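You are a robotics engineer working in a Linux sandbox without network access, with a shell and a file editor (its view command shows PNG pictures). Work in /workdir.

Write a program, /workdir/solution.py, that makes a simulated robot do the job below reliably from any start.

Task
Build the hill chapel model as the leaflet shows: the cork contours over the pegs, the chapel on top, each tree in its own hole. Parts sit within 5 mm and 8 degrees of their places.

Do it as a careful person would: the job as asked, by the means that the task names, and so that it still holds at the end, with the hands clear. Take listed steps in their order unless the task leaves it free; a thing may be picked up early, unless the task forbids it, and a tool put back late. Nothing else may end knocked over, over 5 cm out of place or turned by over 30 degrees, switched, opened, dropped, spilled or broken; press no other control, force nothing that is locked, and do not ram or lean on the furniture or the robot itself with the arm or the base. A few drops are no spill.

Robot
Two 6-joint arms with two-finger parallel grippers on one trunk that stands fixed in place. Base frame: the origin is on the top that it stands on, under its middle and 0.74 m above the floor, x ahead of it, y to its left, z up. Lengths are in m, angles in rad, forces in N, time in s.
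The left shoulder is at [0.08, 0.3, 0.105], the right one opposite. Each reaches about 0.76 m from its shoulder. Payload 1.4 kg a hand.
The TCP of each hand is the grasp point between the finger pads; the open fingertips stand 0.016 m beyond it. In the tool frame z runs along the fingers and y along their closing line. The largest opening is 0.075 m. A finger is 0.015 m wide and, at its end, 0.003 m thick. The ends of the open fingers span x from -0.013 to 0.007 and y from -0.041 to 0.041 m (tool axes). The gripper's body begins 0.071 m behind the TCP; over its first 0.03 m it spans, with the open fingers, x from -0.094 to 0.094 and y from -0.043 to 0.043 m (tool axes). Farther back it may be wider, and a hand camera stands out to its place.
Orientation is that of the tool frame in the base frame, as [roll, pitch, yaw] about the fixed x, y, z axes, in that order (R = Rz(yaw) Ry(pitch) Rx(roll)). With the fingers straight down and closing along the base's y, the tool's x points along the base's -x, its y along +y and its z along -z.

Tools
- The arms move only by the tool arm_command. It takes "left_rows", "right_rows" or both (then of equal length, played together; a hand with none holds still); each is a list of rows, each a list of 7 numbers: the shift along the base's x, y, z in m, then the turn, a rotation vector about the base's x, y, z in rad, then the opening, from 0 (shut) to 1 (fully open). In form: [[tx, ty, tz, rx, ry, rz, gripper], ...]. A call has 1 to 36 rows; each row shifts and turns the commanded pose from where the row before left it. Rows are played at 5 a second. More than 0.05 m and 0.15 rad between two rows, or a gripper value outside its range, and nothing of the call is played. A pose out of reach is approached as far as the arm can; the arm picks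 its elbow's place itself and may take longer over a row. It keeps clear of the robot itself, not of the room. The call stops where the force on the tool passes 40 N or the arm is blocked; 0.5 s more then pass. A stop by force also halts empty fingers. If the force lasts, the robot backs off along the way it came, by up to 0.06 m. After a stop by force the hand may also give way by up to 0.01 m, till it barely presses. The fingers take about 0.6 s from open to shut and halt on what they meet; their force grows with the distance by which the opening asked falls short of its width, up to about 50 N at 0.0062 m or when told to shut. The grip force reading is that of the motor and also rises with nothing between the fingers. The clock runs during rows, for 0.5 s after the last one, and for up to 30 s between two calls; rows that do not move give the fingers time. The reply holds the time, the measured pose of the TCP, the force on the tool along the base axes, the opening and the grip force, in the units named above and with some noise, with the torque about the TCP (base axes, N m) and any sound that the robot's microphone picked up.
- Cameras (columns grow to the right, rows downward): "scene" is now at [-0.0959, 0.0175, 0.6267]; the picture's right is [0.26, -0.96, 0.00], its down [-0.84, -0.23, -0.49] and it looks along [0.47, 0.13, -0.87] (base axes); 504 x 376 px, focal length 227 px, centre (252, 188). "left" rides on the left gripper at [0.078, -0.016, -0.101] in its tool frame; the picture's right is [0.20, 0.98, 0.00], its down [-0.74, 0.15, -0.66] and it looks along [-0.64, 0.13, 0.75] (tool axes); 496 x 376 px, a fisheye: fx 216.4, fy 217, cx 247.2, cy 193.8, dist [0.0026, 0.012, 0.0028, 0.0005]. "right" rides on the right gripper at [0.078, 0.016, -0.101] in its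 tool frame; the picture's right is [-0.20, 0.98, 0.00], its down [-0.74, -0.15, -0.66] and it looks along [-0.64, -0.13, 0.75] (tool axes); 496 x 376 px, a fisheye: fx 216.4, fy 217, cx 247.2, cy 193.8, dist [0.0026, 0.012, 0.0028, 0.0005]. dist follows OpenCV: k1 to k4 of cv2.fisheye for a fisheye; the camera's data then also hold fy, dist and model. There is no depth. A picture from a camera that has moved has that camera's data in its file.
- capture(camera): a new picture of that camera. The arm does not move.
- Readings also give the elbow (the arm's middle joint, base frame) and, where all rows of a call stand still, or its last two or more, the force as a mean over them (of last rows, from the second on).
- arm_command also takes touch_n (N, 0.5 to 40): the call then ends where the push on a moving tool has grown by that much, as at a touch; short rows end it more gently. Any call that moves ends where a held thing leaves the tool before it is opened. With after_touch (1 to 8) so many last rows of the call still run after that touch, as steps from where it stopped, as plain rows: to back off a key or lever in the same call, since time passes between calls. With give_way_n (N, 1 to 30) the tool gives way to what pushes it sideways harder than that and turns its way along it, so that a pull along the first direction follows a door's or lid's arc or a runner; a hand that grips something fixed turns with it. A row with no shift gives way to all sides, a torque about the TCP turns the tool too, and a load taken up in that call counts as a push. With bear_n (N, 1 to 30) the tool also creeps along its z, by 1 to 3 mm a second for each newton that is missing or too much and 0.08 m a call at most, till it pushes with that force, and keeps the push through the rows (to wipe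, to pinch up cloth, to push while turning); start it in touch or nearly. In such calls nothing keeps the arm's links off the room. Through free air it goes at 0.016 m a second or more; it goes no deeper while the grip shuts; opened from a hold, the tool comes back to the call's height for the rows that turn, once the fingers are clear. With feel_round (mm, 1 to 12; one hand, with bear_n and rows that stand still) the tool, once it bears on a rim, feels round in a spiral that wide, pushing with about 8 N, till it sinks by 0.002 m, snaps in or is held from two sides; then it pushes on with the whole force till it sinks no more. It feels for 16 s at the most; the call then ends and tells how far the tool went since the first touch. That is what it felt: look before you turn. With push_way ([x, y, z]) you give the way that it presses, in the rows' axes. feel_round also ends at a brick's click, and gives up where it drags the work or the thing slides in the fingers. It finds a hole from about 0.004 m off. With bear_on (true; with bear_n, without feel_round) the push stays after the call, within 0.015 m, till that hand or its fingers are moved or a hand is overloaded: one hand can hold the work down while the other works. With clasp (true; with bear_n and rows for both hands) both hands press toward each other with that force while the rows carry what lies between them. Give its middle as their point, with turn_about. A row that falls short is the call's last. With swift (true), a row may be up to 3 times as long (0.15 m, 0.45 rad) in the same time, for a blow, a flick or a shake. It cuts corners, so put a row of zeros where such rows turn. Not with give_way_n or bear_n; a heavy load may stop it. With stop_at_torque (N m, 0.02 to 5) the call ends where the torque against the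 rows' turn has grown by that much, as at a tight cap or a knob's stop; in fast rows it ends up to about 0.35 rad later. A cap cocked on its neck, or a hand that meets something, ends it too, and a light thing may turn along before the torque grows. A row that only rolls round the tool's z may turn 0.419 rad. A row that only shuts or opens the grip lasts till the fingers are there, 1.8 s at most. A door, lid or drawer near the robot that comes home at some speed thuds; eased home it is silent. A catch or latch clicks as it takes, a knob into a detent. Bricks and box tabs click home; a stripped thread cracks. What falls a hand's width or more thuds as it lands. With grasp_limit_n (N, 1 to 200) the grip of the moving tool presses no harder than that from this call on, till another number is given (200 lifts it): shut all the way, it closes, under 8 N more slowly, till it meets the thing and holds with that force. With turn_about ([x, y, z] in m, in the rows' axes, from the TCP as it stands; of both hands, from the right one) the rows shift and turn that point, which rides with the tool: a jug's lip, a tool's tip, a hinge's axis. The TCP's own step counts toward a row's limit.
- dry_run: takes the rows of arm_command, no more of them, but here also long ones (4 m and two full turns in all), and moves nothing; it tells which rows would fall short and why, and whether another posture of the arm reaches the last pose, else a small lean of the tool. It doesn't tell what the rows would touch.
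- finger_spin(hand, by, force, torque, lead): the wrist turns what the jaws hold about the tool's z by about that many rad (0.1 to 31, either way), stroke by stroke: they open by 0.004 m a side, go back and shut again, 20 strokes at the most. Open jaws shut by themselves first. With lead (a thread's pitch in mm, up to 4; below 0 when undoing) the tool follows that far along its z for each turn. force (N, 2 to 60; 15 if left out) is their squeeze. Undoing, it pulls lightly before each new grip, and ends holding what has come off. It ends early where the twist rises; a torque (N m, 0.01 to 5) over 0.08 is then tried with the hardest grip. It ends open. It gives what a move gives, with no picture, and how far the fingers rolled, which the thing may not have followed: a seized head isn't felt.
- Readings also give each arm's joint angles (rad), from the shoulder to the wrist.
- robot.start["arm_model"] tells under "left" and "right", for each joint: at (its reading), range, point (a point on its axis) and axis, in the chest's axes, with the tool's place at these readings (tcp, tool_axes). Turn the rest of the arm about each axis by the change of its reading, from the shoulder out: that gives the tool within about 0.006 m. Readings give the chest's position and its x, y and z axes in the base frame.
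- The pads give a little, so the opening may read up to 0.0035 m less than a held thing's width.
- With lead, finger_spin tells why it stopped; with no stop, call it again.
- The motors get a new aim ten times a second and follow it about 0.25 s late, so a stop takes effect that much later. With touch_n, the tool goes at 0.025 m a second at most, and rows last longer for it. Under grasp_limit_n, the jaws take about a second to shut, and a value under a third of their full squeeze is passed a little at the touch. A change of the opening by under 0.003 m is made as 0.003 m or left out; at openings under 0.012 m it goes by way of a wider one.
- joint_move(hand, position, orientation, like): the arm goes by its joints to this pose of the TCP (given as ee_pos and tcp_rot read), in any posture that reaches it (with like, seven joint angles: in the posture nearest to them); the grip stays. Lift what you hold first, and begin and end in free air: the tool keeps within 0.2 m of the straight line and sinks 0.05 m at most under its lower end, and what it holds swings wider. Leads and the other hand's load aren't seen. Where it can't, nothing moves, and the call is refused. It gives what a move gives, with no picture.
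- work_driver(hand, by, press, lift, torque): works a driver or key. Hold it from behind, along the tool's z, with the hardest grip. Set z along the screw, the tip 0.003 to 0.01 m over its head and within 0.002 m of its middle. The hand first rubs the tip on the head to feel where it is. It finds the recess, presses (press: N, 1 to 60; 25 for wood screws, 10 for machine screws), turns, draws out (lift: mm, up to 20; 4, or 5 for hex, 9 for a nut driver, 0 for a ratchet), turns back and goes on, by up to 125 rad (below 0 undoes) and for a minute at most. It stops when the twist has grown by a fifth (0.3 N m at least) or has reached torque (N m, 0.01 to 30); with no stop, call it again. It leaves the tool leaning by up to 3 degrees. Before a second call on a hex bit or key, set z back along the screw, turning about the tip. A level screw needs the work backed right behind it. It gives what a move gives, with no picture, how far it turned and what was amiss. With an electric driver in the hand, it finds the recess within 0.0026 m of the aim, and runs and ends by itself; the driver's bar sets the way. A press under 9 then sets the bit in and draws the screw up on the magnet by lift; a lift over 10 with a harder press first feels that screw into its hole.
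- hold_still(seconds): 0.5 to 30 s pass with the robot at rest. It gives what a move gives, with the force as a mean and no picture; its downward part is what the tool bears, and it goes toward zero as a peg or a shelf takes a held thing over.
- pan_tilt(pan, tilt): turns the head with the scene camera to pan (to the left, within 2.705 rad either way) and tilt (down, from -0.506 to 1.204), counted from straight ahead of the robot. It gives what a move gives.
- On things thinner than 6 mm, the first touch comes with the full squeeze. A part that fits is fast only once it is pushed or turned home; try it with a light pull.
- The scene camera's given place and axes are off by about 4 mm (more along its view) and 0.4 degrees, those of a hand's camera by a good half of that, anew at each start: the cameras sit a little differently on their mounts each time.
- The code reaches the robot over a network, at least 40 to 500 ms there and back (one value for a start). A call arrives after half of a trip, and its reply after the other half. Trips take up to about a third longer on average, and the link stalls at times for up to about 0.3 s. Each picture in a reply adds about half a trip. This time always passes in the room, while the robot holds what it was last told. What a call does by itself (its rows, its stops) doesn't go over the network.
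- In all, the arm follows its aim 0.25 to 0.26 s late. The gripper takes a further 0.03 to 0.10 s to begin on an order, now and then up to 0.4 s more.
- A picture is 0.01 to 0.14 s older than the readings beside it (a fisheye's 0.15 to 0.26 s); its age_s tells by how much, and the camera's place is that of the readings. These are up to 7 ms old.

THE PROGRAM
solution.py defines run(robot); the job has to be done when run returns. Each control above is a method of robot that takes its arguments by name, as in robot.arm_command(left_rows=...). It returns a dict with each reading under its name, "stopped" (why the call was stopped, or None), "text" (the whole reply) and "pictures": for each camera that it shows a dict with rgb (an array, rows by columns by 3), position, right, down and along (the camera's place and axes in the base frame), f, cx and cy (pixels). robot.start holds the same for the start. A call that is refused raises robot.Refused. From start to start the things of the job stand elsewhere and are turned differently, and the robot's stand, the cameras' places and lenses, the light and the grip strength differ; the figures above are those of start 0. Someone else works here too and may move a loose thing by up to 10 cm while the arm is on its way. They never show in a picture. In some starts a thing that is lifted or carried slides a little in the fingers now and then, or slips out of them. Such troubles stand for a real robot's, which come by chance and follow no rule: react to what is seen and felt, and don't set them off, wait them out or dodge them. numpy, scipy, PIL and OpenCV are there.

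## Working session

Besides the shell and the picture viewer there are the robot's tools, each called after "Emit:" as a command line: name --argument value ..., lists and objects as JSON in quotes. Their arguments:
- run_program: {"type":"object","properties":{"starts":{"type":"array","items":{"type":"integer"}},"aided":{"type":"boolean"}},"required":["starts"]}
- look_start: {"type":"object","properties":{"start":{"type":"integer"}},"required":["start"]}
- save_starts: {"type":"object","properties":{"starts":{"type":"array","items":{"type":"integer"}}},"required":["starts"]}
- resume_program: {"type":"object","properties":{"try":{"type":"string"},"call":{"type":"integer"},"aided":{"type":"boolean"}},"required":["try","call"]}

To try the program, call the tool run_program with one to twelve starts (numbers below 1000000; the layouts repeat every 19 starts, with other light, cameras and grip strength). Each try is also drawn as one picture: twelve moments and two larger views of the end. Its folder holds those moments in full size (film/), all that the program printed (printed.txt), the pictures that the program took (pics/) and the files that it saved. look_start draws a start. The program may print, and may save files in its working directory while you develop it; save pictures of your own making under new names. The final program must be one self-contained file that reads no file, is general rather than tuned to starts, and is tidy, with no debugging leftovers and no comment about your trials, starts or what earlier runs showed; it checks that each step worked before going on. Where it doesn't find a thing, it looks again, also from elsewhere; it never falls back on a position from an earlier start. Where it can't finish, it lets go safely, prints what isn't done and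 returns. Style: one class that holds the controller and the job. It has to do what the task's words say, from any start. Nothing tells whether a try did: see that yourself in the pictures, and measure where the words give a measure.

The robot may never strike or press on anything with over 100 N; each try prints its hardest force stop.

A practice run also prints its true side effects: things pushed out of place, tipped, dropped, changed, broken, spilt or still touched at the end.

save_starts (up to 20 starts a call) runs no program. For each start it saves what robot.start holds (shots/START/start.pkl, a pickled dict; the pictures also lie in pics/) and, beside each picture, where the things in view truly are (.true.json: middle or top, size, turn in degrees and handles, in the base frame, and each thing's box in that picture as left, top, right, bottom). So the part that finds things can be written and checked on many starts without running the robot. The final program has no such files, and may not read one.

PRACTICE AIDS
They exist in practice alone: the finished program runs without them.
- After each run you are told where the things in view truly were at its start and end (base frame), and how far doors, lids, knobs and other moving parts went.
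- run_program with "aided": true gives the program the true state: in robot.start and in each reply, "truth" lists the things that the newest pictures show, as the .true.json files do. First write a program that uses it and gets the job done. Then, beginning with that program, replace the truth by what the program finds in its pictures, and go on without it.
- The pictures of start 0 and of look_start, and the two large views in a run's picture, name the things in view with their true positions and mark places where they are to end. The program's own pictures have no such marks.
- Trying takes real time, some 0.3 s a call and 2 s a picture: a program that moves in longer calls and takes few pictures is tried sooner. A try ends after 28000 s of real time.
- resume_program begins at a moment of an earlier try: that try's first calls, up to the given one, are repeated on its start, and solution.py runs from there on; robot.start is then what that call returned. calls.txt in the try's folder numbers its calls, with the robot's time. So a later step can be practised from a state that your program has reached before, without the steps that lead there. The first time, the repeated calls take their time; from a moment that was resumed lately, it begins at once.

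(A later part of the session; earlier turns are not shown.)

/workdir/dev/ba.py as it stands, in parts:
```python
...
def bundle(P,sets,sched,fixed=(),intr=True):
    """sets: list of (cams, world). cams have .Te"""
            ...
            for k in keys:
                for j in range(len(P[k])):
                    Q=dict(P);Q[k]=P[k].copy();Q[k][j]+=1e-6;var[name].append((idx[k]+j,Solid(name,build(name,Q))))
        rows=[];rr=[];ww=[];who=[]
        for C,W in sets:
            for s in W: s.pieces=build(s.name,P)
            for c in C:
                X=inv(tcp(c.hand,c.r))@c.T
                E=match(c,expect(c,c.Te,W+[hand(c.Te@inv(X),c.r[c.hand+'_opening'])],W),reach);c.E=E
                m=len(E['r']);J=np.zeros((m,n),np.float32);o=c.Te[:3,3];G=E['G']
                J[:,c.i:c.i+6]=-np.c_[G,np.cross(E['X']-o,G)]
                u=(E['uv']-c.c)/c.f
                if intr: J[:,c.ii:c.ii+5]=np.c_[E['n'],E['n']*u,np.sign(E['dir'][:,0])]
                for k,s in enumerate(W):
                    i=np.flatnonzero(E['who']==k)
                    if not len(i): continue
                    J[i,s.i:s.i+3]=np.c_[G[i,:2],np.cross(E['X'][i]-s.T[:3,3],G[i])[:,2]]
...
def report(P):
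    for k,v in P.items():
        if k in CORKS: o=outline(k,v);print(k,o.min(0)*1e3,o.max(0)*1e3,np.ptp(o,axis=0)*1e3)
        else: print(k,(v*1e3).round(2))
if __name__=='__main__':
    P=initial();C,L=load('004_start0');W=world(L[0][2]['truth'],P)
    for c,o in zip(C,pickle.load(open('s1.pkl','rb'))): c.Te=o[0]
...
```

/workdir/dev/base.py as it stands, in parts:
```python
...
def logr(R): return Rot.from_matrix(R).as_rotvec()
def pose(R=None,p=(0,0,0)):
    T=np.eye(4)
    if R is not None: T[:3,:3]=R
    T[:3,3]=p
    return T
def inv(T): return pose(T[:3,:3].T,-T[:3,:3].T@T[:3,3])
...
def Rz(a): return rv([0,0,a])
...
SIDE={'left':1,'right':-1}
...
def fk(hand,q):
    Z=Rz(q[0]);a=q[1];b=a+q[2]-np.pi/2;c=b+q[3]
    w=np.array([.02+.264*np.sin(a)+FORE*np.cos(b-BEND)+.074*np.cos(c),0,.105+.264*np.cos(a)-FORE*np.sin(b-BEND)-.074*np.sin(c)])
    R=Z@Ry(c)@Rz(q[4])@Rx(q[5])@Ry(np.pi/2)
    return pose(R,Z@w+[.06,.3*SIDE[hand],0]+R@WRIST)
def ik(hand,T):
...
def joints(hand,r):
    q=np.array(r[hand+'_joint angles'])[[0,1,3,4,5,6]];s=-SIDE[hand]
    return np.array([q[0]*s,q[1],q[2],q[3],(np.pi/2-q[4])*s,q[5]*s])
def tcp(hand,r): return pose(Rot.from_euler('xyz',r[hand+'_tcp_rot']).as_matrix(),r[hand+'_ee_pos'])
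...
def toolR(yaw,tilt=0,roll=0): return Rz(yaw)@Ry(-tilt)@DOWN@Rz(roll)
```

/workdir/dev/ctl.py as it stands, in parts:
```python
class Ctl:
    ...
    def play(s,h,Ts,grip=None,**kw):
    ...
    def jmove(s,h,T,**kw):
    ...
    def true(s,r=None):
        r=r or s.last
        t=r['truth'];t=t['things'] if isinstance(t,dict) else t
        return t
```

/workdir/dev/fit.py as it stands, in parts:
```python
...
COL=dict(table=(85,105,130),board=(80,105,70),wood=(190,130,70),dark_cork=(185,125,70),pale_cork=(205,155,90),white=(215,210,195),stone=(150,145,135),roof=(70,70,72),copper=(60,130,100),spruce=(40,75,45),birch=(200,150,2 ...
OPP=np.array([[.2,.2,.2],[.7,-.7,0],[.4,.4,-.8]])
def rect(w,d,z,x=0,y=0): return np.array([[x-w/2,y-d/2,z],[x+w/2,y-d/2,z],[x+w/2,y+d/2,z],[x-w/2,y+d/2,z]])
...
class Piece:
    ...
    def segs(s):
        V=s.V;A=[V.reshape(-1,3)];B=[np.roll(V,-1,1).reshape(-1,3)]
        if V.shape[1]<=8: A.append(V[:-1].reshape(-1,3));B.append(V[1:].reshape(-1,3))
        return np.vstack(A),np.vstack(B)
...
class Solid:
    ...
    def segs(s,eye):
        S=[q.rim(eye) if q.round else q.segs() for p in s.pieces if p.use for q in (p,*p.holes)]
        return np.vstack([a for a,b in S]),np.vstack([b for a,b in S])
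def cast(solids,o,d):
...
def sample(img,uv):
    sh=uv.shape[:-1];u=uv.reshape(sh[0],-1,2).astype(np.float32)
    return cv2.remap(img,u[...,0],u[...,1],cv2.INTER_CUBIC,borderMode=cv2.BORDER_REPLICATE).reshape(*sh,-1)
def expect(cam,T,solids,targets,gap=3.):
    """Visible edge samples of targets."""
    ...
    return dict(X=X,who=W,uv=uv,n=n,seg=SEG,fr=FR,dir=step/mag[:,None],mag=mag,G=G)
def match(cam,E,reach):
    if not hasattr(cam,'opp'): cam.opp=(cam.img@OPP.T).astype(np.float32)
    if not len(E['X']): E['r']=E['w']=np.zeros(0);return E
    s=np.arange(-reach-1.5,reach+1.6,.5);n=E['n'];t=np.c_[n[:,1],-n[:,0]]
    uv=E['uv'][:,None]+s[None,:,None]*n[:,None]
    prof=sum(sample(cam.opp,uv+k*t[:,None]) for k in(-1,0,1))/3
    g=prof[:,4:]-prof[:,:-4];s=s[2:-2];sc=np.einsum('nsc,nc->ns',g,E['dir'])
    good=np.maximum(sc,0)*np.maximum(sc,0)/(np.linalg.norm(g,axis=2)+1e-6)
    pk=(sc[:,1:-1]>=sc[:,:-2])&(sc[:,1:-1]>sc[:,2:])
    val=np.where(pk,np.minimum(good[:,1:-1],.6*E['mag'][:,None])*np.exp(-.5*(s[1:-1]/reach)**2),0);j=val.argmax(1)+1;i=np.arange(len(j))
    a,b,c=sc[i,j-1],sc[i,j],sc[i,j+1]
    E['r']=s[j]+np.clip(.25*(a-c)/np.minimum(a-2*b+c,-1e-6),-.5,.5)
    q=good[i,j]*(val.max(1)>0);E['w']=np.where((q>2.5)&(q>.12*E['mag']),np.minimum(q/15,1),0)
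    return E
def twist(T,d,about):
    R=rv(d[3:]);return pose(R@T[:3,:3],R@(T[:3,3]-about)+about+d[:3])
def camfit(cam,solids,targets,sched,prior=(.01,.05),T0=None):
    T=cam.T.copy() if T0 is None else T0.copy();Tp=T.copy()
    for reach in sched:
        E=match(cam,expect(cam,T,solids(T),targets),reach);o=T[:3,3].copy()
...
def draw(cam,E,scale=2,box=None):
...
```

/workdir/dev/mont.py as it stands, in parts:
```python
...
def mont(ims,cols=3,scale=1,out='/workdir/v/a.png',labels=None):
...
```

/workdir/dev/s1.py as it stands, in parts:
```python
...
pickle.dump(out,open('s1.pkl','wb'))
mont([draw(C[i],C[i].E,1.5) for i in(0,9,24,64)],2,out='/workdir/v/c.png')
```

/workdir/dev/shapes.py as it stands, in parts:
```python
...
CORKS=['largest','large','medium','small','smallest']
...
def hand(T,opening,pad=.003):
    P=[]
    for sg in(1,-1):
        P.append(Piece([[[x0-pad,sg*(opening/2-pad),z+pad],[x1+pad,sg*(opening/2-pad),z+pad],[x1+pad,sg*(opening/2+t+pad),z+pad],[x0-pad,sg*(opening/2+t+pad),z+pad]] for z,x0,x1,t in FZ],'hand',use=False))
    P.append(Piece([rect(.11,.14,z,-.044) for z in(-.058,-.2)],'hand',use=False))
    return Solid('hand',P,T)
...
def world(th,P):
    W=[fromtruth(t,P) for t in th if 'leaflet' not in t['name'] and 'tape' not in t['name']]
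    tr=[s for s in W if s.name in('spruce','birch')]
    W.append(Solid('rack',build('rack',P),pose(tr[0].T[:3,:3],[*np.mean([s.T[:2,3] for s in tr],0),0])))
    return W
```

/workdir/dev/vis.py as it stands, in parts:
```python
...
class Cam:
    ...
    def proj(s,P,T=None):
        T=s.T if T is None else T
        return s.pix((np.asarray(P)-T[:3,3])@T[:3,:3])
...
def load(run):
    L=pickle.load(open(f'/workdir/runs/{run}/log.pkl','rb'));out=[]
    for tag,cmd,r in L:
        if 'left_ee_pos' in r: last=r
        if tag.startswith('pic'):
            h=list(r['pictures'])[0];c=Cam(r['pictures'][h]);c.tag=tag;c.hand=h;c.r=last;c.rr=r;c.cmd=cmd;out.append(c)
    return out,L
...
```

```bash
cd /workdir/dev; cat > kerr.py <<'EOF'
from shapes import *
P,Te,WT=pickle.load(open('ba1.pkl','rb'));C,L=load('004_start0')
def jac(h,q):
    T=fk(h,q);J=np.zeros((6,6))
    for i in range(6):
        d=q.copy();d[i]+=1e-6;U=fk(h,d);J[:,i]=np.r_[U[:3,3]-T[:3,3],logr(U[:3,:3]@T[:3,:3].T)]*1e6
    return J
def torque(h,q):
    def U(q):
        T=fk(h,q);a=q[1];b=a+q[2]-np.pi/2;ze=.264*np.cos(a);zw=ze-FORE*np.sin(b-BEND)
        return 9.81*(1.47*ze*.5+.98*(ze+zw)/2+.47*zw+.4*(T@[-.044,0,-.1663,1])[2]+.7*(T@[-.04,0,-.09,1])[2])
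    return np.array([(U(q+e)-U(q-e))/2e-5 for e in np.eye(6)*1e-5])
for h in SIDE:
    I=[i for i,c in enumerate(C) if c.hand==h and len(C)];X=np.mean([inv(tcp(h,C[i].r))@C[i].T for i in I],0);X[:3,:3]=Rot.from_matrix(X[:3,:3]).as_matrix()
    print(h,'X scatter',np.std([(inv(tcp(h,C[i].r))@C[i].T)[:3,3] for i in I],0)*1e3, np.std([logr((inv(tcp(h,C[i].r))@C[i].T)[:3,:3]@X[:3,:3].T) for i in I],0))
    D=[]
    for i in I:
        c=C[i];Tr=c.T@inv(X);q=ik(h,Tr)[0];Tt=Te[i]@inv(X);e=np.r_[Tt[:3,3]-Tr[:3,3],logr(Tt[:3,:3]@Tr[:3,:3].T)]
        D.append((q,Tr,e,jac(h,q),torque(h,q),ik(h,c.cmd[h])[0]-q,ik(h,Tt)[0]-q))
    print('dq mean',np.degrees(np.mean([d[6] for d in D],0)),'sd',np.degrees(np.std([d[6] for d in D],0)))
    print('cmd-read mean',np.degrees(np.mean([d[5] for d in D],0)),'sd',np.degrees(np.std([d[5] for d in D],0)))
    def skew(v): return np.array([[0,-v[2],v[1]],[v[2],0,-v[0]],[-v[1],v[0],0]])
    F=dict(off=lambda d:d[3],mount=lambda d:np.kron(np.eye(2),d[1][:3,:3]),base=lambda d:np.block([[np.eye(3),-skew(d[1][:3,3])],[np.zeros((3,3)),np.eye(3)]]),
      grav=lambda d:(d[3]*d[4])[:,1:],sgn=lambda d:(d[3]*np.tanh(d[4]/.05))[:,3:],lag=lambda d:d[3]*np.tanh(d[5]/.002),gain=lambda d:d[3]*d[0],sin=lambda d:np.c_[d[3]*np.sin(d[0]),d[3]*np.cos(d[0])])
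    Wt=np.repeat([1e3,1/.005],3)
    for keys in (['off'],['off','mount'],['off','mount','base'],['off','mount','grav'],['off','mount','lag'],['off','mount','gain'],['off','mount','grav','lag'],['off','mount','grav','gain'],['off','mount','grav','lag','gain'],['off','mount','grav','lag','gain','base'],['off','mount','grav','lag','sin','base']):
        A=np.vstack([np.hstack([F[k](d) for k in keys])*Wt[:,None] for d in D]);y=np.concatenate([d[2]*Wt for d in D])
        x=np.linalg.solve(A.T@A+np.eye(A.shape[1])*100,A.T@y);r=(y-A@x).reshape(-1,6)/Wt
        print('+'.join(keys),(r.std(0)[:3]*1e3).round(2),np.degrees(r.std(0)[3:]).round(2))
        if keys==['off','mount','grav','lag','gain']: print((x*1e3).round(1).reshape(-1))
EOF
python3 kerr.py
```

```text
left X scatter [0.2792 0.2838 0.1942] [0.0009 0.0008 0.0005]
dq mean [ 0.1667 -2.7851  2.923  -2.2678 -1.7307  3.103 ] sd [0.8248 0.8209 1.8216 1.2404 0.6237 0.758 ]
cmd-read mean [ 0.0227  0.2114 -0.2658 -0.03   -0.0339  0.0252] sd [0.2402 0.8053 0.9033 0.5587 0.4196 0.4679]
off [1.66 3.43 3.48] [0.22 0.24 0.18]
off+mount [1.13 3.28 2.91] [0.31 0.26 0.2 ]
off+mount+base [0.61 1.1  0.52] [0.13 0.24 0.18]
off+mount+grav [1.18 3.42 1.5 ] [0.36 0.28 0.18]
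off+mount+lag [1.23 3.19 2.66] [0.33 0.27 0.13]
off+mount+gain [0.96 1.86 1.98] [0.38 0.29 0.47]
off+mount+grav+lag [1.17 3.28 1.5 ] [0.36 0.28 0.1 ]
off+mount+grav+gain [0.81 1.92 1.58] [0.4  0.3  0.46]
off+mount+grav+lag+gain [0.84 1.64 1.57] [0.41 0.3  0.42]
[ 10.3 -62.4 139.3 -63.7 -31.6  28.6  -1.    1.4  -5.3  -0.9  -2.7  28.5  -3.8  15.7 -26.6  41.   76.1  -2.7  -0.7  -0.5  -0.9  -0.9  -2.   17.2 -13.6  -4.
   6.4 -15.9  -1.2]
off+mount+grav+lag+gain+base [0.34 0.48 0.27] [0.08 0.09 0.06]
off+mount+grav+lag+sin+base [0.32 0.45 0.27] [0.08 0.09 0.06]
right X scatter [0.4175 0.3254 0.2477] [0.0008 0.0005 0.0007]
dq mean [ 0.9429  0.0323  0.0532  1.5077 -4.2138 -0.3972] sd [0.4728 0.4683 0.9285 0.4937 0.5325 0.377 ]
cmd-read mean [ 0.0014  0.1196 -0.2482 -0.0078 -0.0608 -0.0138] sd [0.2616 0.7225 0.5935 0.5385 0.4196 0.452 ]
off [2.47 2.38 1.91] [0.35 0.32 0.26]
off+mount [1.39 1.38 1.35] [0.35 0.24 0.24]
off+mount+base [0.98 0.87 0.53] [0.21 0.18 0.19]
off+mount+grav [1.21 1.28 1.09] [0.3  0.2  0.24]
off+mount+lag [1.03 1.04 1.23] [0.35 0.23 0.19]
off+mount+gain [1.35 1.18 1.12] [0.32 0.19 0.25]
off+mount+grav+lag [0.82 1.   0.95] [0.29 0.19 0.19]
off+mount+grav+gain [1.15 1.07 0.96] [0.23 0.24 0.25]
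off+mount+grav+lag+gain [0.8  0.9  0.82] [0.22 0.23 0.2 ]
[ 19.7  12.4 -53.9   1.4 -75.4  -3.4   2.1  -0.6  -3.7  -3.7  -6.8  -3.3  -1.   -4.6 -25.6  23.6 -44.5  -2.7  -1.1  -0.1  -0.3  -2.4   1.4  -2.8  -8.7   5.7
  23.1  -9.9  -3.1]
off+mount+grav+lag+gain+base [0.31 0.4  0.23] [0.07 0.09 0.07]
off+mount+grav+lag+sin+base [0.28 0.37 0.23] [0.07 0.08 0.07]
```

```bash
cd /workdir/dev; python3 - <<'EOF'
s=open('kerr.py').read()
s=s.replace("ik(h,Tt)[0]-q))","ik(h,Tt)[0]-q,q-(joints(h,C[i-1].r) if i else joints(h,L[0][2]))))")
s=s.replace("gain=lambda","lin=lambda d:d[3]*d[5],mov=lambda d:d[3]*np.tanh(d[7]/.01),bt=lambda d:np.eye(6)[:,:3],gain=lambda")
a=s.index("    for keys in");b=s.index("        A=np.vstack")
s=s[:a]+"    B=['off','mount']\n    for keys in (B+['bt'],B+['bt','lag'],B+['bt','lin'],B+['bt','mov'],B+['bt','mov','grav'],B+['bt','lag','grav'],B+['bt','mov','lag','grav'],B+['bt','mov','lin','grav'],B+['base','mov','grav'],B+['bt','mov','grav','gain'],B+['bt','mov','grav','sgn']):\n"+s[b:]
s=s.replace("keys==['off','mount','grav','lag','gain']: print((x*1e3).round(1).reshape(-1))","keys in(B+['bt','mov','grav'],B+['bt','mov','lag','grav']):\n            j=0\n            for k in keys: m=F[k](D[0]).shape[1];print('     ',k,(x[j:j+m]*1e3).round(1));j+=m")
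s=s.replace("print('dq","0 and print('dq").replace("print('cmd","0 and print('cmd")
open('kerr.py','w').write(s)
EOF
python3 kerr.py
```

```text
left X scatter [0.2792 0.2838 0.1942] [0.0009 0.0008 0.0005]
off+mount+bt [0.62 1.09 1.38] [0.37 0.25 0.19]
off+mount+bt+lag [0.57 0.51 1.36] [0.37 0.25 0.11]
off+mount+bt+lin [0.55 0.66 1.36] [0.36 0.26 0.13]
off+mount+bt+mov [0.59 0.45 1.34] [0.36 0.24 0.12]
off+mount+bt+mov+grav [0.51 0.45 1.21] [0.37 0.15 0.11]
      off [  8.9 -11.3  50.5 -42.  -29.3  30.4]
      mount [-1.   1.5 -3.8  1.8 -0.3 30.3]
      bt [-9.7  0.6 -0.3]
      mov [-2.6 -0.4  0.2 -1.  -0.9 -0.3]
      grav [ -0.7   8.5 -11.4  -8.7 -11.9]
off+mount+bt+lag+grav [0.5  0.47 1.21] [0.37 0.15 0.11]
off+mount+bt+mov+lag+grav [0.51 0.41 1.21] [0.37 0.15 0.11]
      off [  8.9 -11.8  50.3 -41.8 -29.3  30.3]
      mount [-1.   1.5 -3.7  1.8 -0.3 30.2]
      bt [-9.6  0.6 -0.3]
      mov [-1.6 -0.4 -0.2 -1.2 -2.9  3.1]
      lag [-1.2  0.   0.5  0.3  2.  -3.6]
      grav [ -0.7   8.5 -11.3  -7.8 -21.8]
off+mount+bt+mov+lin+grav [0.47 0.44 1.19] [0.37 0.16 0.11]
off+mount+base+mov+grav [0.41 0.42 0.26] [0.08 0.09 0.07]
off+mount+bt+mov+grav+gain [0.4  0.47 1.03] [0.33 0.21 0.1 ]
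off+mount+bt+mov+grav+sgn [0.51 0.45 1.21] [0.37 0.15 0.11]
right X scatter [0.4175 0.3254 0.2477] [0.0008 0.0005 0.0007]
off+mount+bt [1.14 0.96 1.11] [0.35 0.21 0.25]
off+mount+bt+lag [0.78 0.62 1.01] [0.35 0.2  0.19]
off+mount+bt+lin [0.88 0.69 1.07] [0.36 0.21 0.21]
off+mount+bt+mov [0.72 0.52 1.04] [0.35 0.2  0.19]
off+mount+bt+mov+grav [0.65 0.54 1.01] [0.27 0.18 0.18]
      off [ 20.3   0.7 -29.3  33.  -76.   -2.6]
      mount [ 2.2 -0.6 -4.8 -3.4 -7.9 -2.6]
      bt [ 3.9  2.3 -2.9]
      mov [-2.6 -0.   0.8  0.7 -1.9 -0.1]
      grav [  -0.2   -4.    -6.3   -6.4 -109.6]
off+mount+bt+lag+grav [0.7  0.63 0.94] [0.26 0.18 0.18]
off+mount+bt+mov+lag+grav [0.68 0.55 0.85] [0.24 0.19 0.18]
      off [ 20.1   4.  -23.   28.8 -76.2  -2.7]
      mount [ 2.2 -0.4 -4.9 -4.1 -8.3 -2.7]
      bt [ 3.9  2.2 -2. ]
      mov [-2.3  2.5  2.   0.1  7.5  1.9]
      lag [-0.3 -2.7 -1.6  0.9 -9.7 -2.2]
      grav [   0.    -3.1   -9.1   -5.4 -108.8]
off+mount+bt+mov+lin+grav [0.65 0.54 0.99] [0.26 0.18 0.18]
off+mount+base+mov+grav [0.34 0.34 0.3 ] [0.07 0.09 0.07]
off+mount+bt+mov+grav+gain [0.53 0.48 0.72] [0.18 0.23 0.19]
off+mount+bt+mov+grav+sgn [0.61 0.54 1.01] [0.27 0.18 0.18]
```

```bash
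cd /workdir/dev && cat > e4.py <<'EOF'
def run(robot):
    c=Ctl(robot);h='left';out=[]
    for T in (pose(toolR(.6,.3),[.38,.25,.14]),pose(toolR(.1,.6),[.62,.33,.10])):
        c.jmove(h,T);q0=ik(h,T)[0];seq=[0]*3+list(np.arange(1,13)*.003)+[.036]*3+list(.036-np.arange(1,25)*.003)+[-.036]*2+[0,0,.02,0,-.02,0]
        for d in seq:
            r=c.play(h,[fk(h,q0+d*np.array([.5,1,-1,1,1,1]))]);out.append((d,r['time'],ik(h,tcp(h,r))[0]-q0,joints(h,r)-q0,r[h+'_contact_force']))
        for k in range(3):
            r=robot.hold_still(seconds=3);out.append((d,r['time'],ik(h,tcp(h,r))[0]-q0,joints(h,r)-q0,r[h+'_contact_force']))
    pickle.dump(out,open('o.pkl','wb'))
EOF
cat base.py ctl.py e4.py > ../solution.py; python3 -c "import matplotlib; print(matplotlib.__version__)"
```

```text
Traceback (most recent call last):
  File "<string>", line 1, in <module>
    import matplotlib; print(matplotlib.__version__)
    ^^^^^^^^^^^^^^^^^
ModuleNotFoundError: No module named 'matplotlib'
```

Emit:
run_program --starts '[0]'

```text
start 0: the program ran to its end; ended at 117 s after 108 calls; force stops 0; side effects: none; picture: runs/006_start0/film.png
truly, at the start (base frame, m): hill model baseboard middle [0.408, 0.264, 0.046], turned 41.0 degrees; largest cork contour middle [0.561, 0.481, 0.005], turned 46.0 degrees; large cork contour middle [0.155, 0.138, 0.005], turned 42.0 degrees; medium cork contour middle [0.255, -0.006, 0.005], turned 34.0 degrees; small cork contour middle [0.644, 0.345, 0.005], turned 53.0 degrees; smallest cork contour middle [0.308, -0.129, 0.005], turned 34.0 degrees; model chapel nave middle [0.481, 0.061, 0.022], turned 44.0 degrees; model chapel tower middle [0.572, 0.124, 0.033], turned 53.0 degrees; model chapel spire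 middle [0.632, 0.188, 0.025], turned 21.0 degrees; model spruce middle [0.418, 0.086, 0.036], turned 45.0 degrees; model spruce middle [0.484, 0.152, 0.036], turned 45.0 degrees; model spruce middle [0.518, 0.185, 0.036], turned 45.0 degrees; model birch middle [0.451, 0.119, 0.029], turned 45.0 degrees; model birch middle [0.551, 0.219, 0.029], turned 45.0 degrees; hill chapel leaflet middle [0.293, 0.569, 0.133], turned 31.0 degrees
truly, at the end (base frame, m): hill model baseboard middle [0.408, 0.264, 0.046], turned 41.0 degrees; largest cork contour middle [0.561, 0.481, 0.005], turned 46.0 degrees; large cork contour middle [0.155, 0.138, 0.005], turned 42.0 degrees; medium cork contour middle [0.255, -0.006, 0.005], turned 34.0 degrees; small cork contour middle [0.644, 0.345, 0.005], turned 53.0 degrees; smallest cork contour middle [0.308, -0.129, 0.005], turned 34.0 degrees; model chapel nave middle [0.481, 0.061, 0.022], turned 44.0 degrees; model chapel tower middle [0.572, 0.124, 0.033], turned 53.0 degrees; model chapel spire middle [0.632, 0.188, 0.025], turned 21.0 degrees; model spruce middle [0.418, 0.086, 0.036], turned 45.0 degrees; model spruce middle [0.484, 0.152, 0.036], turned 45.0 degrees; model spruce middle [0.518, 0.185, 0.036], turned 45.0 degrees; model birch middle [0.451, 0.119, 0.029], turned 45.0 degrees; model birch middle [0.551, 0.219, 0.029], turned 45.0 degrees; hill chapel leaflet middle [0.293, 0.569, 0.133], turned 31.0 degrees
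```

```bash
cd /workdir/dev; python3 -c "
import pickle,numpy as np
o=pickle.load(open('../runs/006_start0/o.pkl','rb'));n=len(o)//2
for i in range(n):
    print('%4.0f'%(o[i][0]*1e3),' | '.join(' '.join('%5.1f'%x for x in o[k][2]*1e3*[2,1,-1,1,1,1])+' F %3.0f %3.0f %3.0f'%tuple(o[k][4]) for k in (i,i+n)))
"
```

```text
   0  10.3  12.4   9.8   7.1  -7.3   6.2 F   4   1   2 |  -9.2 -12.7 -11.6   6.5   8.8  -5.3 F  -7  -1  -2
   0  10.2  12.0   9.3   7.1  -7.3   6.2 F   3  -0   2 |  -9.3 -15.2 -16.7   1.9   9.0  -5.3 F  -6  -1  -2
   0  10.2  12.0   9.3   7.1  -7.3   6.2 F   4  -0   1 |  -8.9 -15.1 -16.6   1.9   8.9  -5.1 F  -6  -1  -2
   3  11.3  13.3  10.4   8.6  -4.0   7.4 F   0  -0  -1 |  -6.6  -4.5   1.7   6.6   8.4  -4.1 F  -0   0   0
   6  10.7  12.1   9.0   7.2  -3.8   6.3 F   0   1  -0 |  -3.7  -6.6  -3.3   2.8   8.1  -3.6 F  -4  -0  -1
   9  13.5  11.7   9.2   8.0   0.9   7.6 F   2   0   1 |  -0.2   2.6  11.4  12.2   8.3   0.2 F  -7  -0  -3
  12  15.3  12.7   9.8  11.0   1.6   7.8 F  -1   1  -0 |   2.9   3.1  10.7  13.0  10.2   3.0 F  -8  -2  -2
  15  13.1  12.8   9.9  14.5   8.4  12.7 F  -4   1  -3 |   6.4   7.6  12.6  13.5  14.3   8.5 F   0  -0  -0
  18  19.0  13.2  10.4  13.9   7.8  15.6 F  -3   0  -1 |   8.4   6.9  10.6  12.1  13.8   9.4 F  -2   0  -1
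  21  15.3  14.6  13.5  18.5  17.0  16.0 F  -3   0  -2 |  11.5  10.7  17.0  20.7  17.9  16.4 F  -9  -1  -3
  24  19.0  17.2  15.9  20.9  16.9  16.3 F  -3   0  -3 |  13.4  13.0  20.0  21.3  16.2  18.8 F  -5  -1  -2
  27  19.2  17.7  17.5  23.0  21.2  19.9 F  -6   3  -4 |  15.3  22.9  35.8  32.2  25.5  21.2 F   0  -1  -0
  30  22.9  17.5  17.5  23.6  24.6  20.5 F  -2   0  -1 |  21.6  21.6  33.4  31.1  25.3  23.0 F   2   0   2
  33  22.3  28.2  27.4  34.0  28.6  27.5 F  -4  -0  -2 |  27.0  21.1  32.0  30.2  27.8  25.3 F  -4  -0  -1
  36  27.8  28.0  28.6  32.0  28.3  32.7 F  -4  -0  -2 |  27.9  20.0  29.2  28.2  32.2  32.4 F   0  -1   0
  36  29.2  27.8  28.3  31.3  27.5  32.6 F  -4   0  -1 |  28.3  19.9  28.7  27.8  32.1  32.5 F   1  -0   1
  36  29.2  27.8  28.7  31.7  27.5  32.6 F  -3  -0  -2 |  28.3  19.9  28.7  27.8  32.1  32.5 F   0   0   1
  36  29.3  28.2  29.2  31.8  27.5  32.6 F  -2   0  -1 |  28.7  19.8  28.2  27.3  32.0  32.7 F   0   1   1
  33  29.3  28.1  28.7  31.4  27.5  32.6 F  -3  -0  -2 |  27.5  19.6  27.4  26.8  32.3  32.2 F  -1  -1  -0
  30  29.3  28.2  29.2  31.8  27.5  32.6 F  -1  -0  -1 |  26.9  20.0  28.1  27.1  30.5  31.9 F  -4   0  -1
  27  26.9  28.5  29.5  32.1  27.8  31.4 F  -2  -0  -0 |  26.4  20.7  29.9  28.1  30.6  31.7 F  -0  -0   1
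  24  25.0  27.1  28.1  25.9  26.4  26.0 F   3  -0   2 |  25.8  23.3  35.0  32.6  25.3  30.6 F  -2   1  -1
  21  19.6  28.2  29.0  26.3  27.0  23.3 F   1  -0   1 |  26.7  19.0  23.4  19.3  22.6  31.9 F   5  -0   3
  18  19.0  28.1  28.9  24.6  26.6  21.4 F   2  -1   2 |  20.5  19.6  25.3  20.8  26.4  27.6 F   2  -0   1
  15  21.7  26.5  26.9  23.7  15.3  21.2 F   4   0   2 |  19.9  20.0  23.4  17.7  18.9  22.4 F   6   0   2
  12  21.1  22.4  22.1  20.6  15.8  22.4 F   3  -1   2 |  18.9  20.5  24.1  17.8  19.7  21.1 F   2   1   1
   9  19.9  20.4  20.5  16.1  10.2  18.0 F   5  -1   3 |  17.7  19.0  21.1  16.4  13.9  14.8 F   1   0  -0
   6  13.1  18.9  17.6  15.4  10.8  14.7 F   2  -0   1 |  17.0  21.6  26.0  21.8  14.0  14.4 F  -5  -0  -3
   3  13.2  13.0  11.2  10.6   6.0   7.0 F   3  -1   1 |  12.0  20.2  23.8  18.0  12.3   6.6 F   4   1   0
  -0   6.8  15.0  12.3  10.4   6.6   3.8 F   0   0   0 |  10.2  19.4  22.3  15.1   5.0   4.2 F   6   0   2
  -3   6.6   7.2   3.1   2.9   0.0   5.0 F   3  -1   1 |   2.8  19.0  21.2  14.4   4.0   2.8 F   2   0   0
  -6   3.4   7.4   3.4   3.7   0.8   1.4 F   3  -0   1 |   0.8   8.9  -0.2  -4.1   1.0  -2.8 F   7   1   1
  -9  -5.3   6.9   3.1   1.0  -2.3  -4.1 F   3  -0   2 |  -5.7   7.8   0.7  -2.0   3.4  -6.3 F   5   1   0
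 -12  -3.9   1.8  -1.0  -5.9  -7.8  -1.8 F   3  -1   1 | -10.2   1.7  -8.7  -9.5  -3.2  -8.0 F  11   2   3
 -15  -5.9  -3.9  -6.0  -8.8  -9.8 -11.6 F   6  -0   4 | -12.1  -3.6 -15.8 -14.6  -7.2 -12.0 F  -2   2  -2
 -18 -13.1 -11.2 -15.0 -16.2 -15.5 -14.0 F   4  -1   2 | -17.3  -6.2 -14.0 -12.2  -6.5 -15.7 F  -4  -1  -3
 -21 -15.7 -10.7 -14.5 -15.4 -14.7 -17.2 F   1   0   0 | -16.9  -6.4 -13.6 -12.1 -12.3 -18.8 F  -6   0  -4
 -24 -16.6 -15.9 -20.4 -22.1 -20.6 -18.5 F   3  -0   2 | -18.7  -6.6 -13.4 -17.1 -18.5 -19.3 F   5   1   1
 -27 -22.9 -15.1 -20.3 -22.2 -19.9 -21.6 F   2   0   1 | -22.8  -6.8 -13.3 -16.8 -17.9 -20.2 F   2   1  -0
 -30 -21.5 -18.1 -21.8 -26.3 -25.6 -20.8 F   3  -0   1 | -23.6 -12.7 -21.2 -24.1 -19.3 -26.0 F   6   1   1
 -33 -26.0 -19.7 -23.6 -26.4 -23.9 -24.9 F   3   0   1 | -30.3 -22.4 -33.2 -32.8 -22.9 -28.5 F  12   2   3
 -36 -30.7 -22.0 -22.9 -27.0 -28.5 -28.5 F   3  -1   2 | -32.2 -20.7 -31.0 -30.4 -24.6 -27.7 F   4   0   2
 -36 -30.7 -22.0 -22.9 -27.0 -28.5 -28.5 F   3   0   1 | -32.0 -20.8 -31.2 -30.6 -25.7 -27.6 F   5   0   1
 -36 -30.9 -22.4 -23.8 -27.4 -28.5 -28.5 F   3   0   1 | -32.0 -20.1 -30.1 -30.1 -25.7 -27.6 F   2   0   0
   0 -10.8  -6.2  -4.8   1.3  -7.4  -3.8 F  -5   1  -4 | -15.3 -18.8 -21.2 -11.7  -6.3  -2.4 F  -1  -1  -0
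   0 -10.6  -5.8  -4.4   1.3  -7.4  -3.7 F  -3   1  -2 | -12.3 -19.1 -21.7 -11.9  -4.9  -4.4 F  -4  -0  -2
  20   8.8  11.0   7.9  15.0  12.2  11.3 F  -3   0  -3 |  10.1   1.4   6.0  13.9  15.0  13.4 F -10  -1  -2
   0   1.8  10.1   6.6   8.1   4.9   1.7 F   4  -1   2 |   1.3   2.4   8.7  12.5   6.6   2.3 F  -2   0  -0
 -20 -12.2  -8.4 -11.1 -13.3 -10.8 -15.7 F   4  -0   2 | -16.7   0.3   2.3  -5.5  -8.7 -12.1 F   0   1  -1
   0  -4.4  -6.9  -8.0  -5.6  -6.1  -2.7 F  -1   1  -1 |  -7.1   3.1  16.8  14.5  -3.3  -3.5 F -11  -1  -4
   0  -3.6  -5.7  -6.1  -3.9  -6.5  -4.5 F  -2   1  -1 |  -7.9   2.9  19.2  15.2  -2.4  -4.5 F  -6  -0  -2
   0  -5.0  -6.6  -7.3  -5.5  -5.0  -4.8 F  -1   0  -2 |  -7.5   2.1  17.8  13.5  -2.5  -4.4 F  -6   0  -1
   0  -4.2  -6.3  -7.0  -5.5  -5.0  -4.5 F  -1  -0  -1 |  -7.2   3.7  21.4  15.6  -2.6  -4.2 F  -6  -1  -2
```

```bash
cd /workdir/dev; python3 - <<'EOF'
s=open('fit.py').read()
a=s.index("def match(");b=s.index("def twist(")
s=s[:a]+'''GAM=2.2
def match(cam,E,reach):
    if not hasattr(cam,'lin'): cam.lin=cv2.GaussianBlur((cam.rgb.astype(np.float32)/255)**GAM,(0,0),.5)
    if not len(E['X']): E['r']=E['w']=np.zeros(0);return E
    s=np.arange(-reach-1.5,reach+1.6,.5);n=E['n'];t=np.c_[n[:,1],-n[:,0]]
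    uv=E['uv'][:,None]+s[None,:,None]*n[:,None]
    lin=np.maximum(sum(sample(cam.lin,uv+k*t[:,None]) for k in(-1,0,1))/3,1e-4)
    prof=255*lin**(1/GAM)@OPP.T
    g=prof[:,4:]-prof[:,:-4];s=s[2:-2];sc=np.einsum('nsc,nc->ns',g,E['dir'])
    good=np.maximum(sc,0)*np.maximum(sc,0)/(np.linalg.norm(g,axis=2)+1e-6)
    pk=(sc[:,1:-1]>=sc[:,:-2])&(sc[:,1:-1]>sc[:,2:])
    val=np.where(pk,np.minimum(good[:,1:-1],.6*E['mag'][:,None])*np.exp(-.5*(s[1:-1]/reach)**2),0);j=val.argmax(1)+1;i=np.arange(len(j))
    gl=lin[:,4:]-lin[:,:-4];ref=gl[i,j]/lin[i,j+2];sl=np.einsum('nsc,nc->ns',gl,ref);k=j
    for _ in range(2): k=np.clip(k+(sl[i,k+1]>sl[i,k])-1*(sl[i,k-1]>sl[i,k]),1,len(s)-2)
    a,b,c=sl[i,k-1],sl[i,k],sl[i,k+1]
    E['r']=s[k]+np.clip(.25*(a-c)/np.minimum(a-2*b+c,-1e-9),-.5,.5)
    q=good[i,j]*(val.max(1)>0);E['w']=np.where((q>2.5)&(q>.12*E['mag']),np.minimum(q/15,1),0)
    return E
'''+s[b:]
open('fit.py','w').write(s)
EOF
cat > ba2.py <<'EOF'
from ba import *
import fit
fit.GAM=float(sys.argv[1])
P,Te,WT=pickle.load(open('ba1.pkl','rb'));C,L=load('004_start0');W=world(L[0][2]['truth'],P)
for c,T in zip(C,Te): c.Te=T
for s,T in zip(W,WT): s.T=T
D,L=load('003_start1');D=D[5:];th=L[0][2]['truth'];th[0].update(centre=[.509,-.013,.046],yaw=4);V=world(th,P)
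tg=[s for s in V if s.name in CORKS+['baseboard','tower']]
for c in D:
    X=inv(tcp(c.hand,c.r))@c.T;c.Te,E=camfit(c,lambda T:V+[hand(T@inv(X),.075)],tg,(20,14,9,5,3,2))
bundle(P,[(C,W),(D,V)],(3,2,2),fixed=[('board',3),('board',4),('holes',0),('pegs',0)])
report(P)
pickle.dump((P,[c.Te for c in C],[s.T for s in W],[c.Te for c in D],[s.T for s in V]),open('ba2.pkl','wb'))
EOF
python3 ba2.py 1.6 | grep -E "left|^holes|^pegs"; python3 ba2.py 2.2
```

```text
[('left', array([247.12, 193.86, 216.68, 217.02,  -0.04])), ('right', array([247.8 , 194.13, 216.66, 217.08,  -0.05])), ('right', array([247.67, 193.91, 216.51, 216.75,   0.01]))]
pegs [-20.07  10.01  10.14  28.14  16.04  10.12  92.26   1.75   2.82]
holes [-22.5   10.8   10.8   25.55  16.84  10.83  27.04  32.06]
3 med 0.125 
2 med 0.119 {'baseboard': 0.18, 'birch': 0.14, 'large': 0.1, 'largest': 0.1, 'medium': 0.09, 'nave': 0.14, 'rack': 0.13, 'small': 0.1, 'smallest': 0.08, 'spire': 0.16, 'spruce': 0.14, 'tower': 0.16}
2 med 0.119 {'baseboard': 0.18, 'birch': 0.14, 'large': 0.1, 'largest': 0.1, 'medium': 0.09, 'nave': 0.14, 'rack': 0.13, 'small': 0.1, 'smallest': 0.08, 'spire': 0.16, 'spruce': 0.14, 'tower': 0.16}
[('left', array([247.17, 193.87, 216.75, 217.11,   0.09])), ('right', array([247.81, 194.09, 216.69, 217.13,   0.07])), ('right', array([247.77, 193.97, 216.48, 216.7 ,   0.06]))]
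largest [-68.8923 -95.9881] [153.0105  52.9648] [221.9028 148.9528]
large [-64.1853 -76.4395] [129.213   47.8612] [193.3984 124.3006]
medium [-58.8704 -58.3682] [105.9302  41.6691] [164.8007 100.0373]
small [-53.763  -42.9773] [87.3385 35.5681] [141.1014  78.5454]
smallest [-47.8564 -27.1755] [72.1068 26.682 ] [119.9633  53.8574]
board [ 40.32 -18.23  29.42 250.   176.  ]
pegs [-20.07   9.96  10.07  28.17  16.01  10.05  92.25   1.64   2.87]
holes [-22.5   10.84  10.84  25.54  16.89  10.89  27.05  32.08]
th_largest [139.03 -24.82  48.63 -85.68]
th_large [112.44  12.62  88.07 -50.21 -18.3  -61.4 ]
th_r [2.75]
tower [28.1  58.13 10.11 65.84  1.52]
nave [64.9  33.88 26.14 43.97 64.96 33.88]
spire [28.09 10.86 52.44]
rack [220.77  26.02  20.  ]
spruce [ 3.95  9.84 10.01 10.02  7.58  6.04  4.98  2.83  0.71 24.14  2.72]
birch [ 3.94  9.23 10.63 11.06 11.01  9.34  7.05  3.38 21.79  2.56]
```

```bash
cd /workdir/dev; sed -i 's/^GAM=2.2/GAM=1.8/' fit.py; cat > fing.py <<'EOF'
from shapes import *
ZS=np.array([.016,.008,-.002,-.012,-.024,-.036,-.048])
F0=np.array([[-.003,.005,.002],[-.009,.005,.004],[-.016,.006,.006],[-.025,.006,.010],[-.037,.006,.015],[-.052,.007,.021],[-.075,.007,.026]])
def fingers(F,op):
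    P=[]
    for sg in(1,-1):
        R=[[[a,sg*op/2,z],[b,sg*op/2,z],[b,sg*(op/2+t),z],[a,sg*(op/2+t*.8),z]] for z,(a,b,t) in zip(ZS,F)]
        P+=[Piece(R[i:i+2],'hand',use=i<5) for i in range(len(R)-1)]
    P.append(Piece([rect(.11,.14,z,-.04) for z in(-.05,-.09)],'hand',use=False))
    return P
data=[]
for s in range(19):
    d=pickle.load(open(f'/workdir/shots/{s}/start.pkl','rb'))
    for h in SIDE:
        c=Cam(d['pictures'][h]);c.Tt=tcp(h,d);c.op=d[h+'_opening'];c.key=(s,h);data.append(c)
C,L=load('005_start0')
for c in C:
    if c.tag=='pic own': c.Tt=tcp(c.hand,c.r);c.op=c.r[c.hand+'_opening'];c.key=(0,c.hand);data.append(c)
keys=sorted({c.key for c in data});M={k:np.zeros(6) for k in keys};F=F0.copy();nf=F.size
XM={h:np.mean([inv(c.Tt)@c.T for c in data if c.key[1]==h],0) for h in SIDE}
for h in SIDE: XM[h][:3,:3]=Rot.from_matrix(XM[h][:3,:3]).as_matrix();print(h,XM[h][:3,3],logr(XM[h][:3,:3]))
for reach in(8,6,4,3,2,2):
    n=nf+6*len(keys);A=np.zeros((n,n));b=np.zeros(n);Js=[];Rs=[];Ws=[]
    for c in data:
        X=XM[c.key[1]];X=twist(X,M[c.key],X[:3,3]);S=Solid('f',fingers(F,c.op),c.Tt);T=c.Tt@X
        E=match(c,expect(c,T,[S],[S]),reach);E['w']*=E['mag']>40;c.E=E;G=E['G']@c.Tt[:3,:3];Xl=(E['X']-c.Tt[:3,3])@c.Tt[:3,:3]
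        J=np.zeros((len(G),n));k=nf+6*keys.index(c.key);J[:,k:k+6]=-np.c_[G,np.cross(Xl-X[:3,3],G)]
        A0,B0=S.segs(0);f=E['fr'][:,None];g=E['seg']
        if ('v',c.op,reach) not in M: M['v',c.op,reach]=[Solid('f',fingers(F+1e-6*np.eye(nf)[j].reshape(F.shape),c.op)).segs(0) for j in range(nf)]
        for j,(A2,B2) in enumerate(M['v',c.op,reach]): J[:,j]=(((A2-A0)[g]*(1-f)+(B2-B0)[g]*f)*G).sum(1)*1e6
        Js.append(J);Rs.append(E['r']);Ws.append(E['w']*.3)
    J=np.vstack(Js);r=np.concatenate(Rs);w0=np.concatenate(Ws)
    lam=np.r_[np.full(nf,.003**-2),np.tile(np.repeat([.0015,.004],3)**-2,len(keys))];e=np.r_[(F0-F).ravel(),-np.concatenate([M[k] for k in keys])];d=np.zeros(n)
    for sg in np.geomspace(reach/2,max(.4,reach/8),6):
        w=w0/(1+((r-J@d)/sg)**2)**2;d=np.linalg.solve(J.T@(J*w[:,None])+np.diag(lam),J.T@(w*r)+lam*e)
    F=F+d[:nf].reshape(F.shape)
    for i,k in enumerate(keys): M[k]=M[k]+d[nf+6*i:nf+6*i+6]
    print(reach,np.median(np.abs(r-J@d)[w0>0]))
print((F*1e3).round(2).tolist())
for h in SIDE:
    m=np.array([M[k] for k in keys if k[1]==h])*1e3;print(h,m.mean(0),m.std(0),M[0,h]*1e3)
mont([draw(c,c.E,3)[430:930,280:1230] for c in(data[3],data[8],data[-10],data[-3])],2,.8,out='/workdir/v/c.png')
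EOF
python3 fing.py
```

```text
left [ 0.0781 -0.016  -0.1   ] [-0.6    -0.4883  1.3038]
right [ 0.0782  0.0163 -0.1014] [-0.5153 -0.6327  1.6898]
8 0.2603824836570805
6 0.17981238126238705
4 0.1819982946471991
3 0.18535356871532482
2 0.17361648700942578
2 0.16897408015621246
[[-4.01, 6.01, 2.87], [-11.77, 6.67, 3.86], [-19.86, 6.58, 5.68], [-26.26, 6.74, 7.36], [-37.02, 6.8, 12.23], [-51.96, 6.66, 17.43], [-74.96, 7.04, 26.04]]
left [-0.0329 -0.4216 -0.1903  0.1365 -0.1139  0.3223] [0.9065 1.254  0.8808 0.9228 0.7962 0.9805] [-0.8624  0.3002 -2.1857 -0.6955 -1.162  -0.6693]
right [ 0.0971  0.008  -0.0748  0.0027 -0.0224  0.0144] [1.6207 1.5924 1.0931 1.0249 0.9855 1.3944] [ 2.6633 -1.1173 -2.9882  0.3366 -0.3824  1.7499]
```

View /workdir/v/c.png

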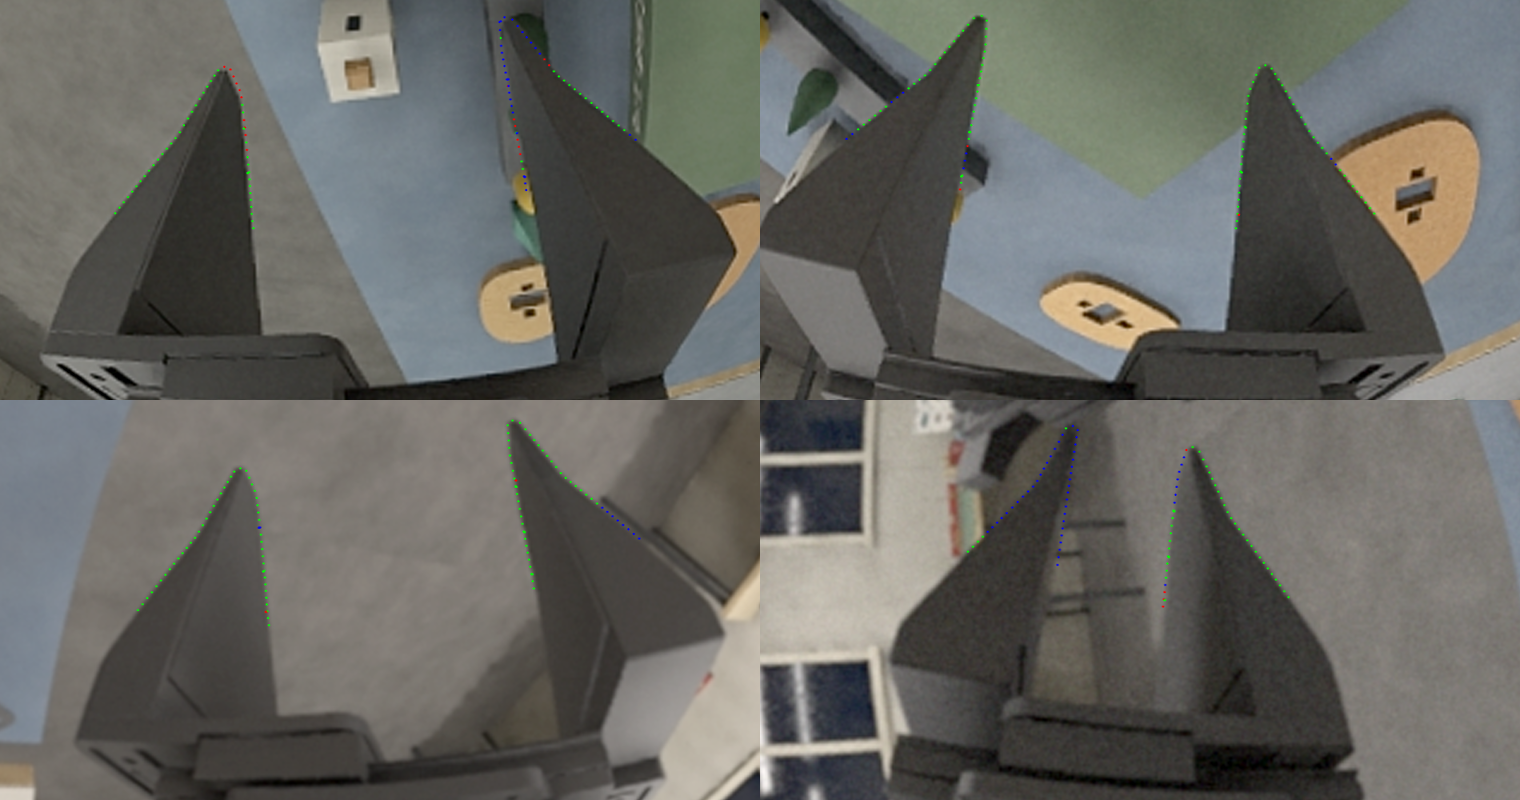

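```bash
cd /workdir/dev; cat > cols.py <<'EOF'
from shapes import *
P=pickle.load(open('ba2.pkl','rb'))[0];acc={};ims=[]
for s in range(19):
    d=pickle.load(open(f'/workdir/shots/{s}/start.pkl','rb'));import json
    th={}
    for c in('scene','left','right'):
        for t in json.load(open(f'/workdir/shots/{s}/pics/000_{c}.true.json'))['things']: th[t['name'],tuple(t['centre'])]=t
    th=list(th.values());W=world(th,P)
    for h in('scene','left' if s not in(1,14) else 'right'):
        c=Cam(d['pictures'][h]);tg=[w for w in W if w.name in CORKS+['baseboard','tower']]
        if h=='scene': T,E=camfit(c,lambda T:W,tg,(4,2),(.004,.007));S=W
        else:
            X=inv(tcp(h,d))@c.T;T,E=camfit(c,lambda T:W+[hand(T@inv(X),.075)],tg,(20,14,9,5,3,2));S=W+[hand(T@inv(X),.075,.006)]
        uv=np.stack(np.meshgrid(np.arange(c.rgb.shape[1]),np.arange(376)),-1).reshape(-1,2);rays=c.ray(uv)@T[:3,:3].T
        dep,col=cast(S,T[:3,3],rays);Q=T[:3,3]+rays*dep[:,None];img=c.img.reshape(-1,3)+2
        near=(np.linalg.norm(Q[:,:2]-W[0].T[:2,3],axis=1)<.3)&((np.linalg.norm(uv-c.c,axis=1)<235))
        tab=(col==COL['table']).all(1)&near&(img[:,2]>img[:,0]*1.15);ref=np.median(img[tab],0)
        acc.setdefault('tableabs',[]).append(np.r_[np.log(ref[0]/ref[1]),np.log(ref[2]/ref[1]),np.log(ref[1]/100)][None])
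        f=np.log(img/ref);f=np.c_[f[:,0]-f[:,1],f[:,2]-f[:,1],f[:,1]];acc.setdefault('table',[]).append(f[tab][::20])
        for k,v in COL.items():
            if k=='table': continue
            r=col/np.array(v);m=(np.ptp(r,axis=1)<1e-6)&(r[:,0]>.5);m=cv2.erode(m.reshape(376,-1).astype(np.uint8),np.ones((3,3))).ravel()>0
            if m.sum()>3: acc.setdefault(k,[]).append(f[m][np.linspace(0,m.sum()-1,60).astype(int)])
        if h=='scene':
            t=[t for t in th if 'leaflet' in t['name']][0];R=Rz(np.radians(t['yaw']));o=np.array([*t['centre'][:2],0])
            F=np.array([[-.21,-.0965,0],[.21,-.0965,0],[.21,.0375,.265],[-.21,.0375,.265]])@R.T+o
            im=gam(c.rgb,1).copy();cv2.polylines(im,[c.proj(F,T).round().astype(np.int32)],True,(0,0,255));ims.append(im[:250,:330])
            g=np.stack(np.meshgrid(np.linspace(.05,.95,12),np.linspace(.05,.95,12)),-1).reshape(-1,2);u=c.proj(F[0]+g[:,:1]*(F[1]-F[0])+g[:,1:]*(F[3]-F[0]),T).astype(int);u=u[(u>0).all(1)]
            acc.setdefault('leaflet',[]).append(f.reshape(376,-1,3)[u[:,1],u[:,0]])
for k,v in acc.items():
    v=np.vstack(v);print('%-10s'%k,*[np.percentile(v[:,i],[10,25,50,75,90]).round(2) for i in range(3)])
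mont([ims[i] for i in(0,1,6,14)],4,out='/workdir/v/c.png')
EOF
python3 cols.py
```

```text
tableabs   [nan nan nan nan nan] [nan nan nan nan nan] [nan nan nan nan nan]
table      [-0.01 -0.    0.    0.01  0.02] [-0.02 -0.01 -0.    0.    0.01] [-0.24 -0.08 -0.    0.08  0.18]
board      [nan nan nan nan nan] [nan nan nan nan nan] [nan nan nan nan nan]
wood       [nan nan nan nan nan] [nan nan nan nan nan] [nan nan nan nan nan]
dark_cork  [nan nan nan nan nan] [nan nan nan nan nan] [nan nan nan nan nan]
pale_cork  [nan nan nan nan nan] [nan nan nan nan nan] [nan nan nan nan nan]
white      [nan nan nan nan nan] [nan nan nan nan nan] [nan nan nan nan nan]
stone      [nan nan nan nan nan] [nan nan nan nan nan] [nan nan nan nan nan]
roof       [nan nan nan nan nan] [nan nan nan nan nan] [nan nan nan nan nan]
copper     [nan nan nan nan nan] [nan nan nan nan nan] [nan nan nan nan nan]
spruce     [nan nan nan nan nan] [nan nan nan nan nan] [nan nan nan nan nan]
birch      [nan nan nan nan nan] [nan nan nan nan nan] [nan nan nan nan nan]
rack       [nan nan nan nan nan] [nan nan nan nan nan] [nan nan nan nan nan]
hand       [nan nan nan nan nan] [nan nan nan nan nan] [nan nan nan nan nan]
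leaflet    [nan nan nan nan nan] [nan nan nan nan nan] [nan nan nan nan nan]
numpy/_core/fromnumeric.py:3860: RuntimeWarning: Mean of empty slice.
  return _methods._mean(a, axis=axis, dtype=dtype,
numpy/_core/_methods.py:136: RuntimeWarning: invalid value encountered in divide
  ret = um.true_divide(
```

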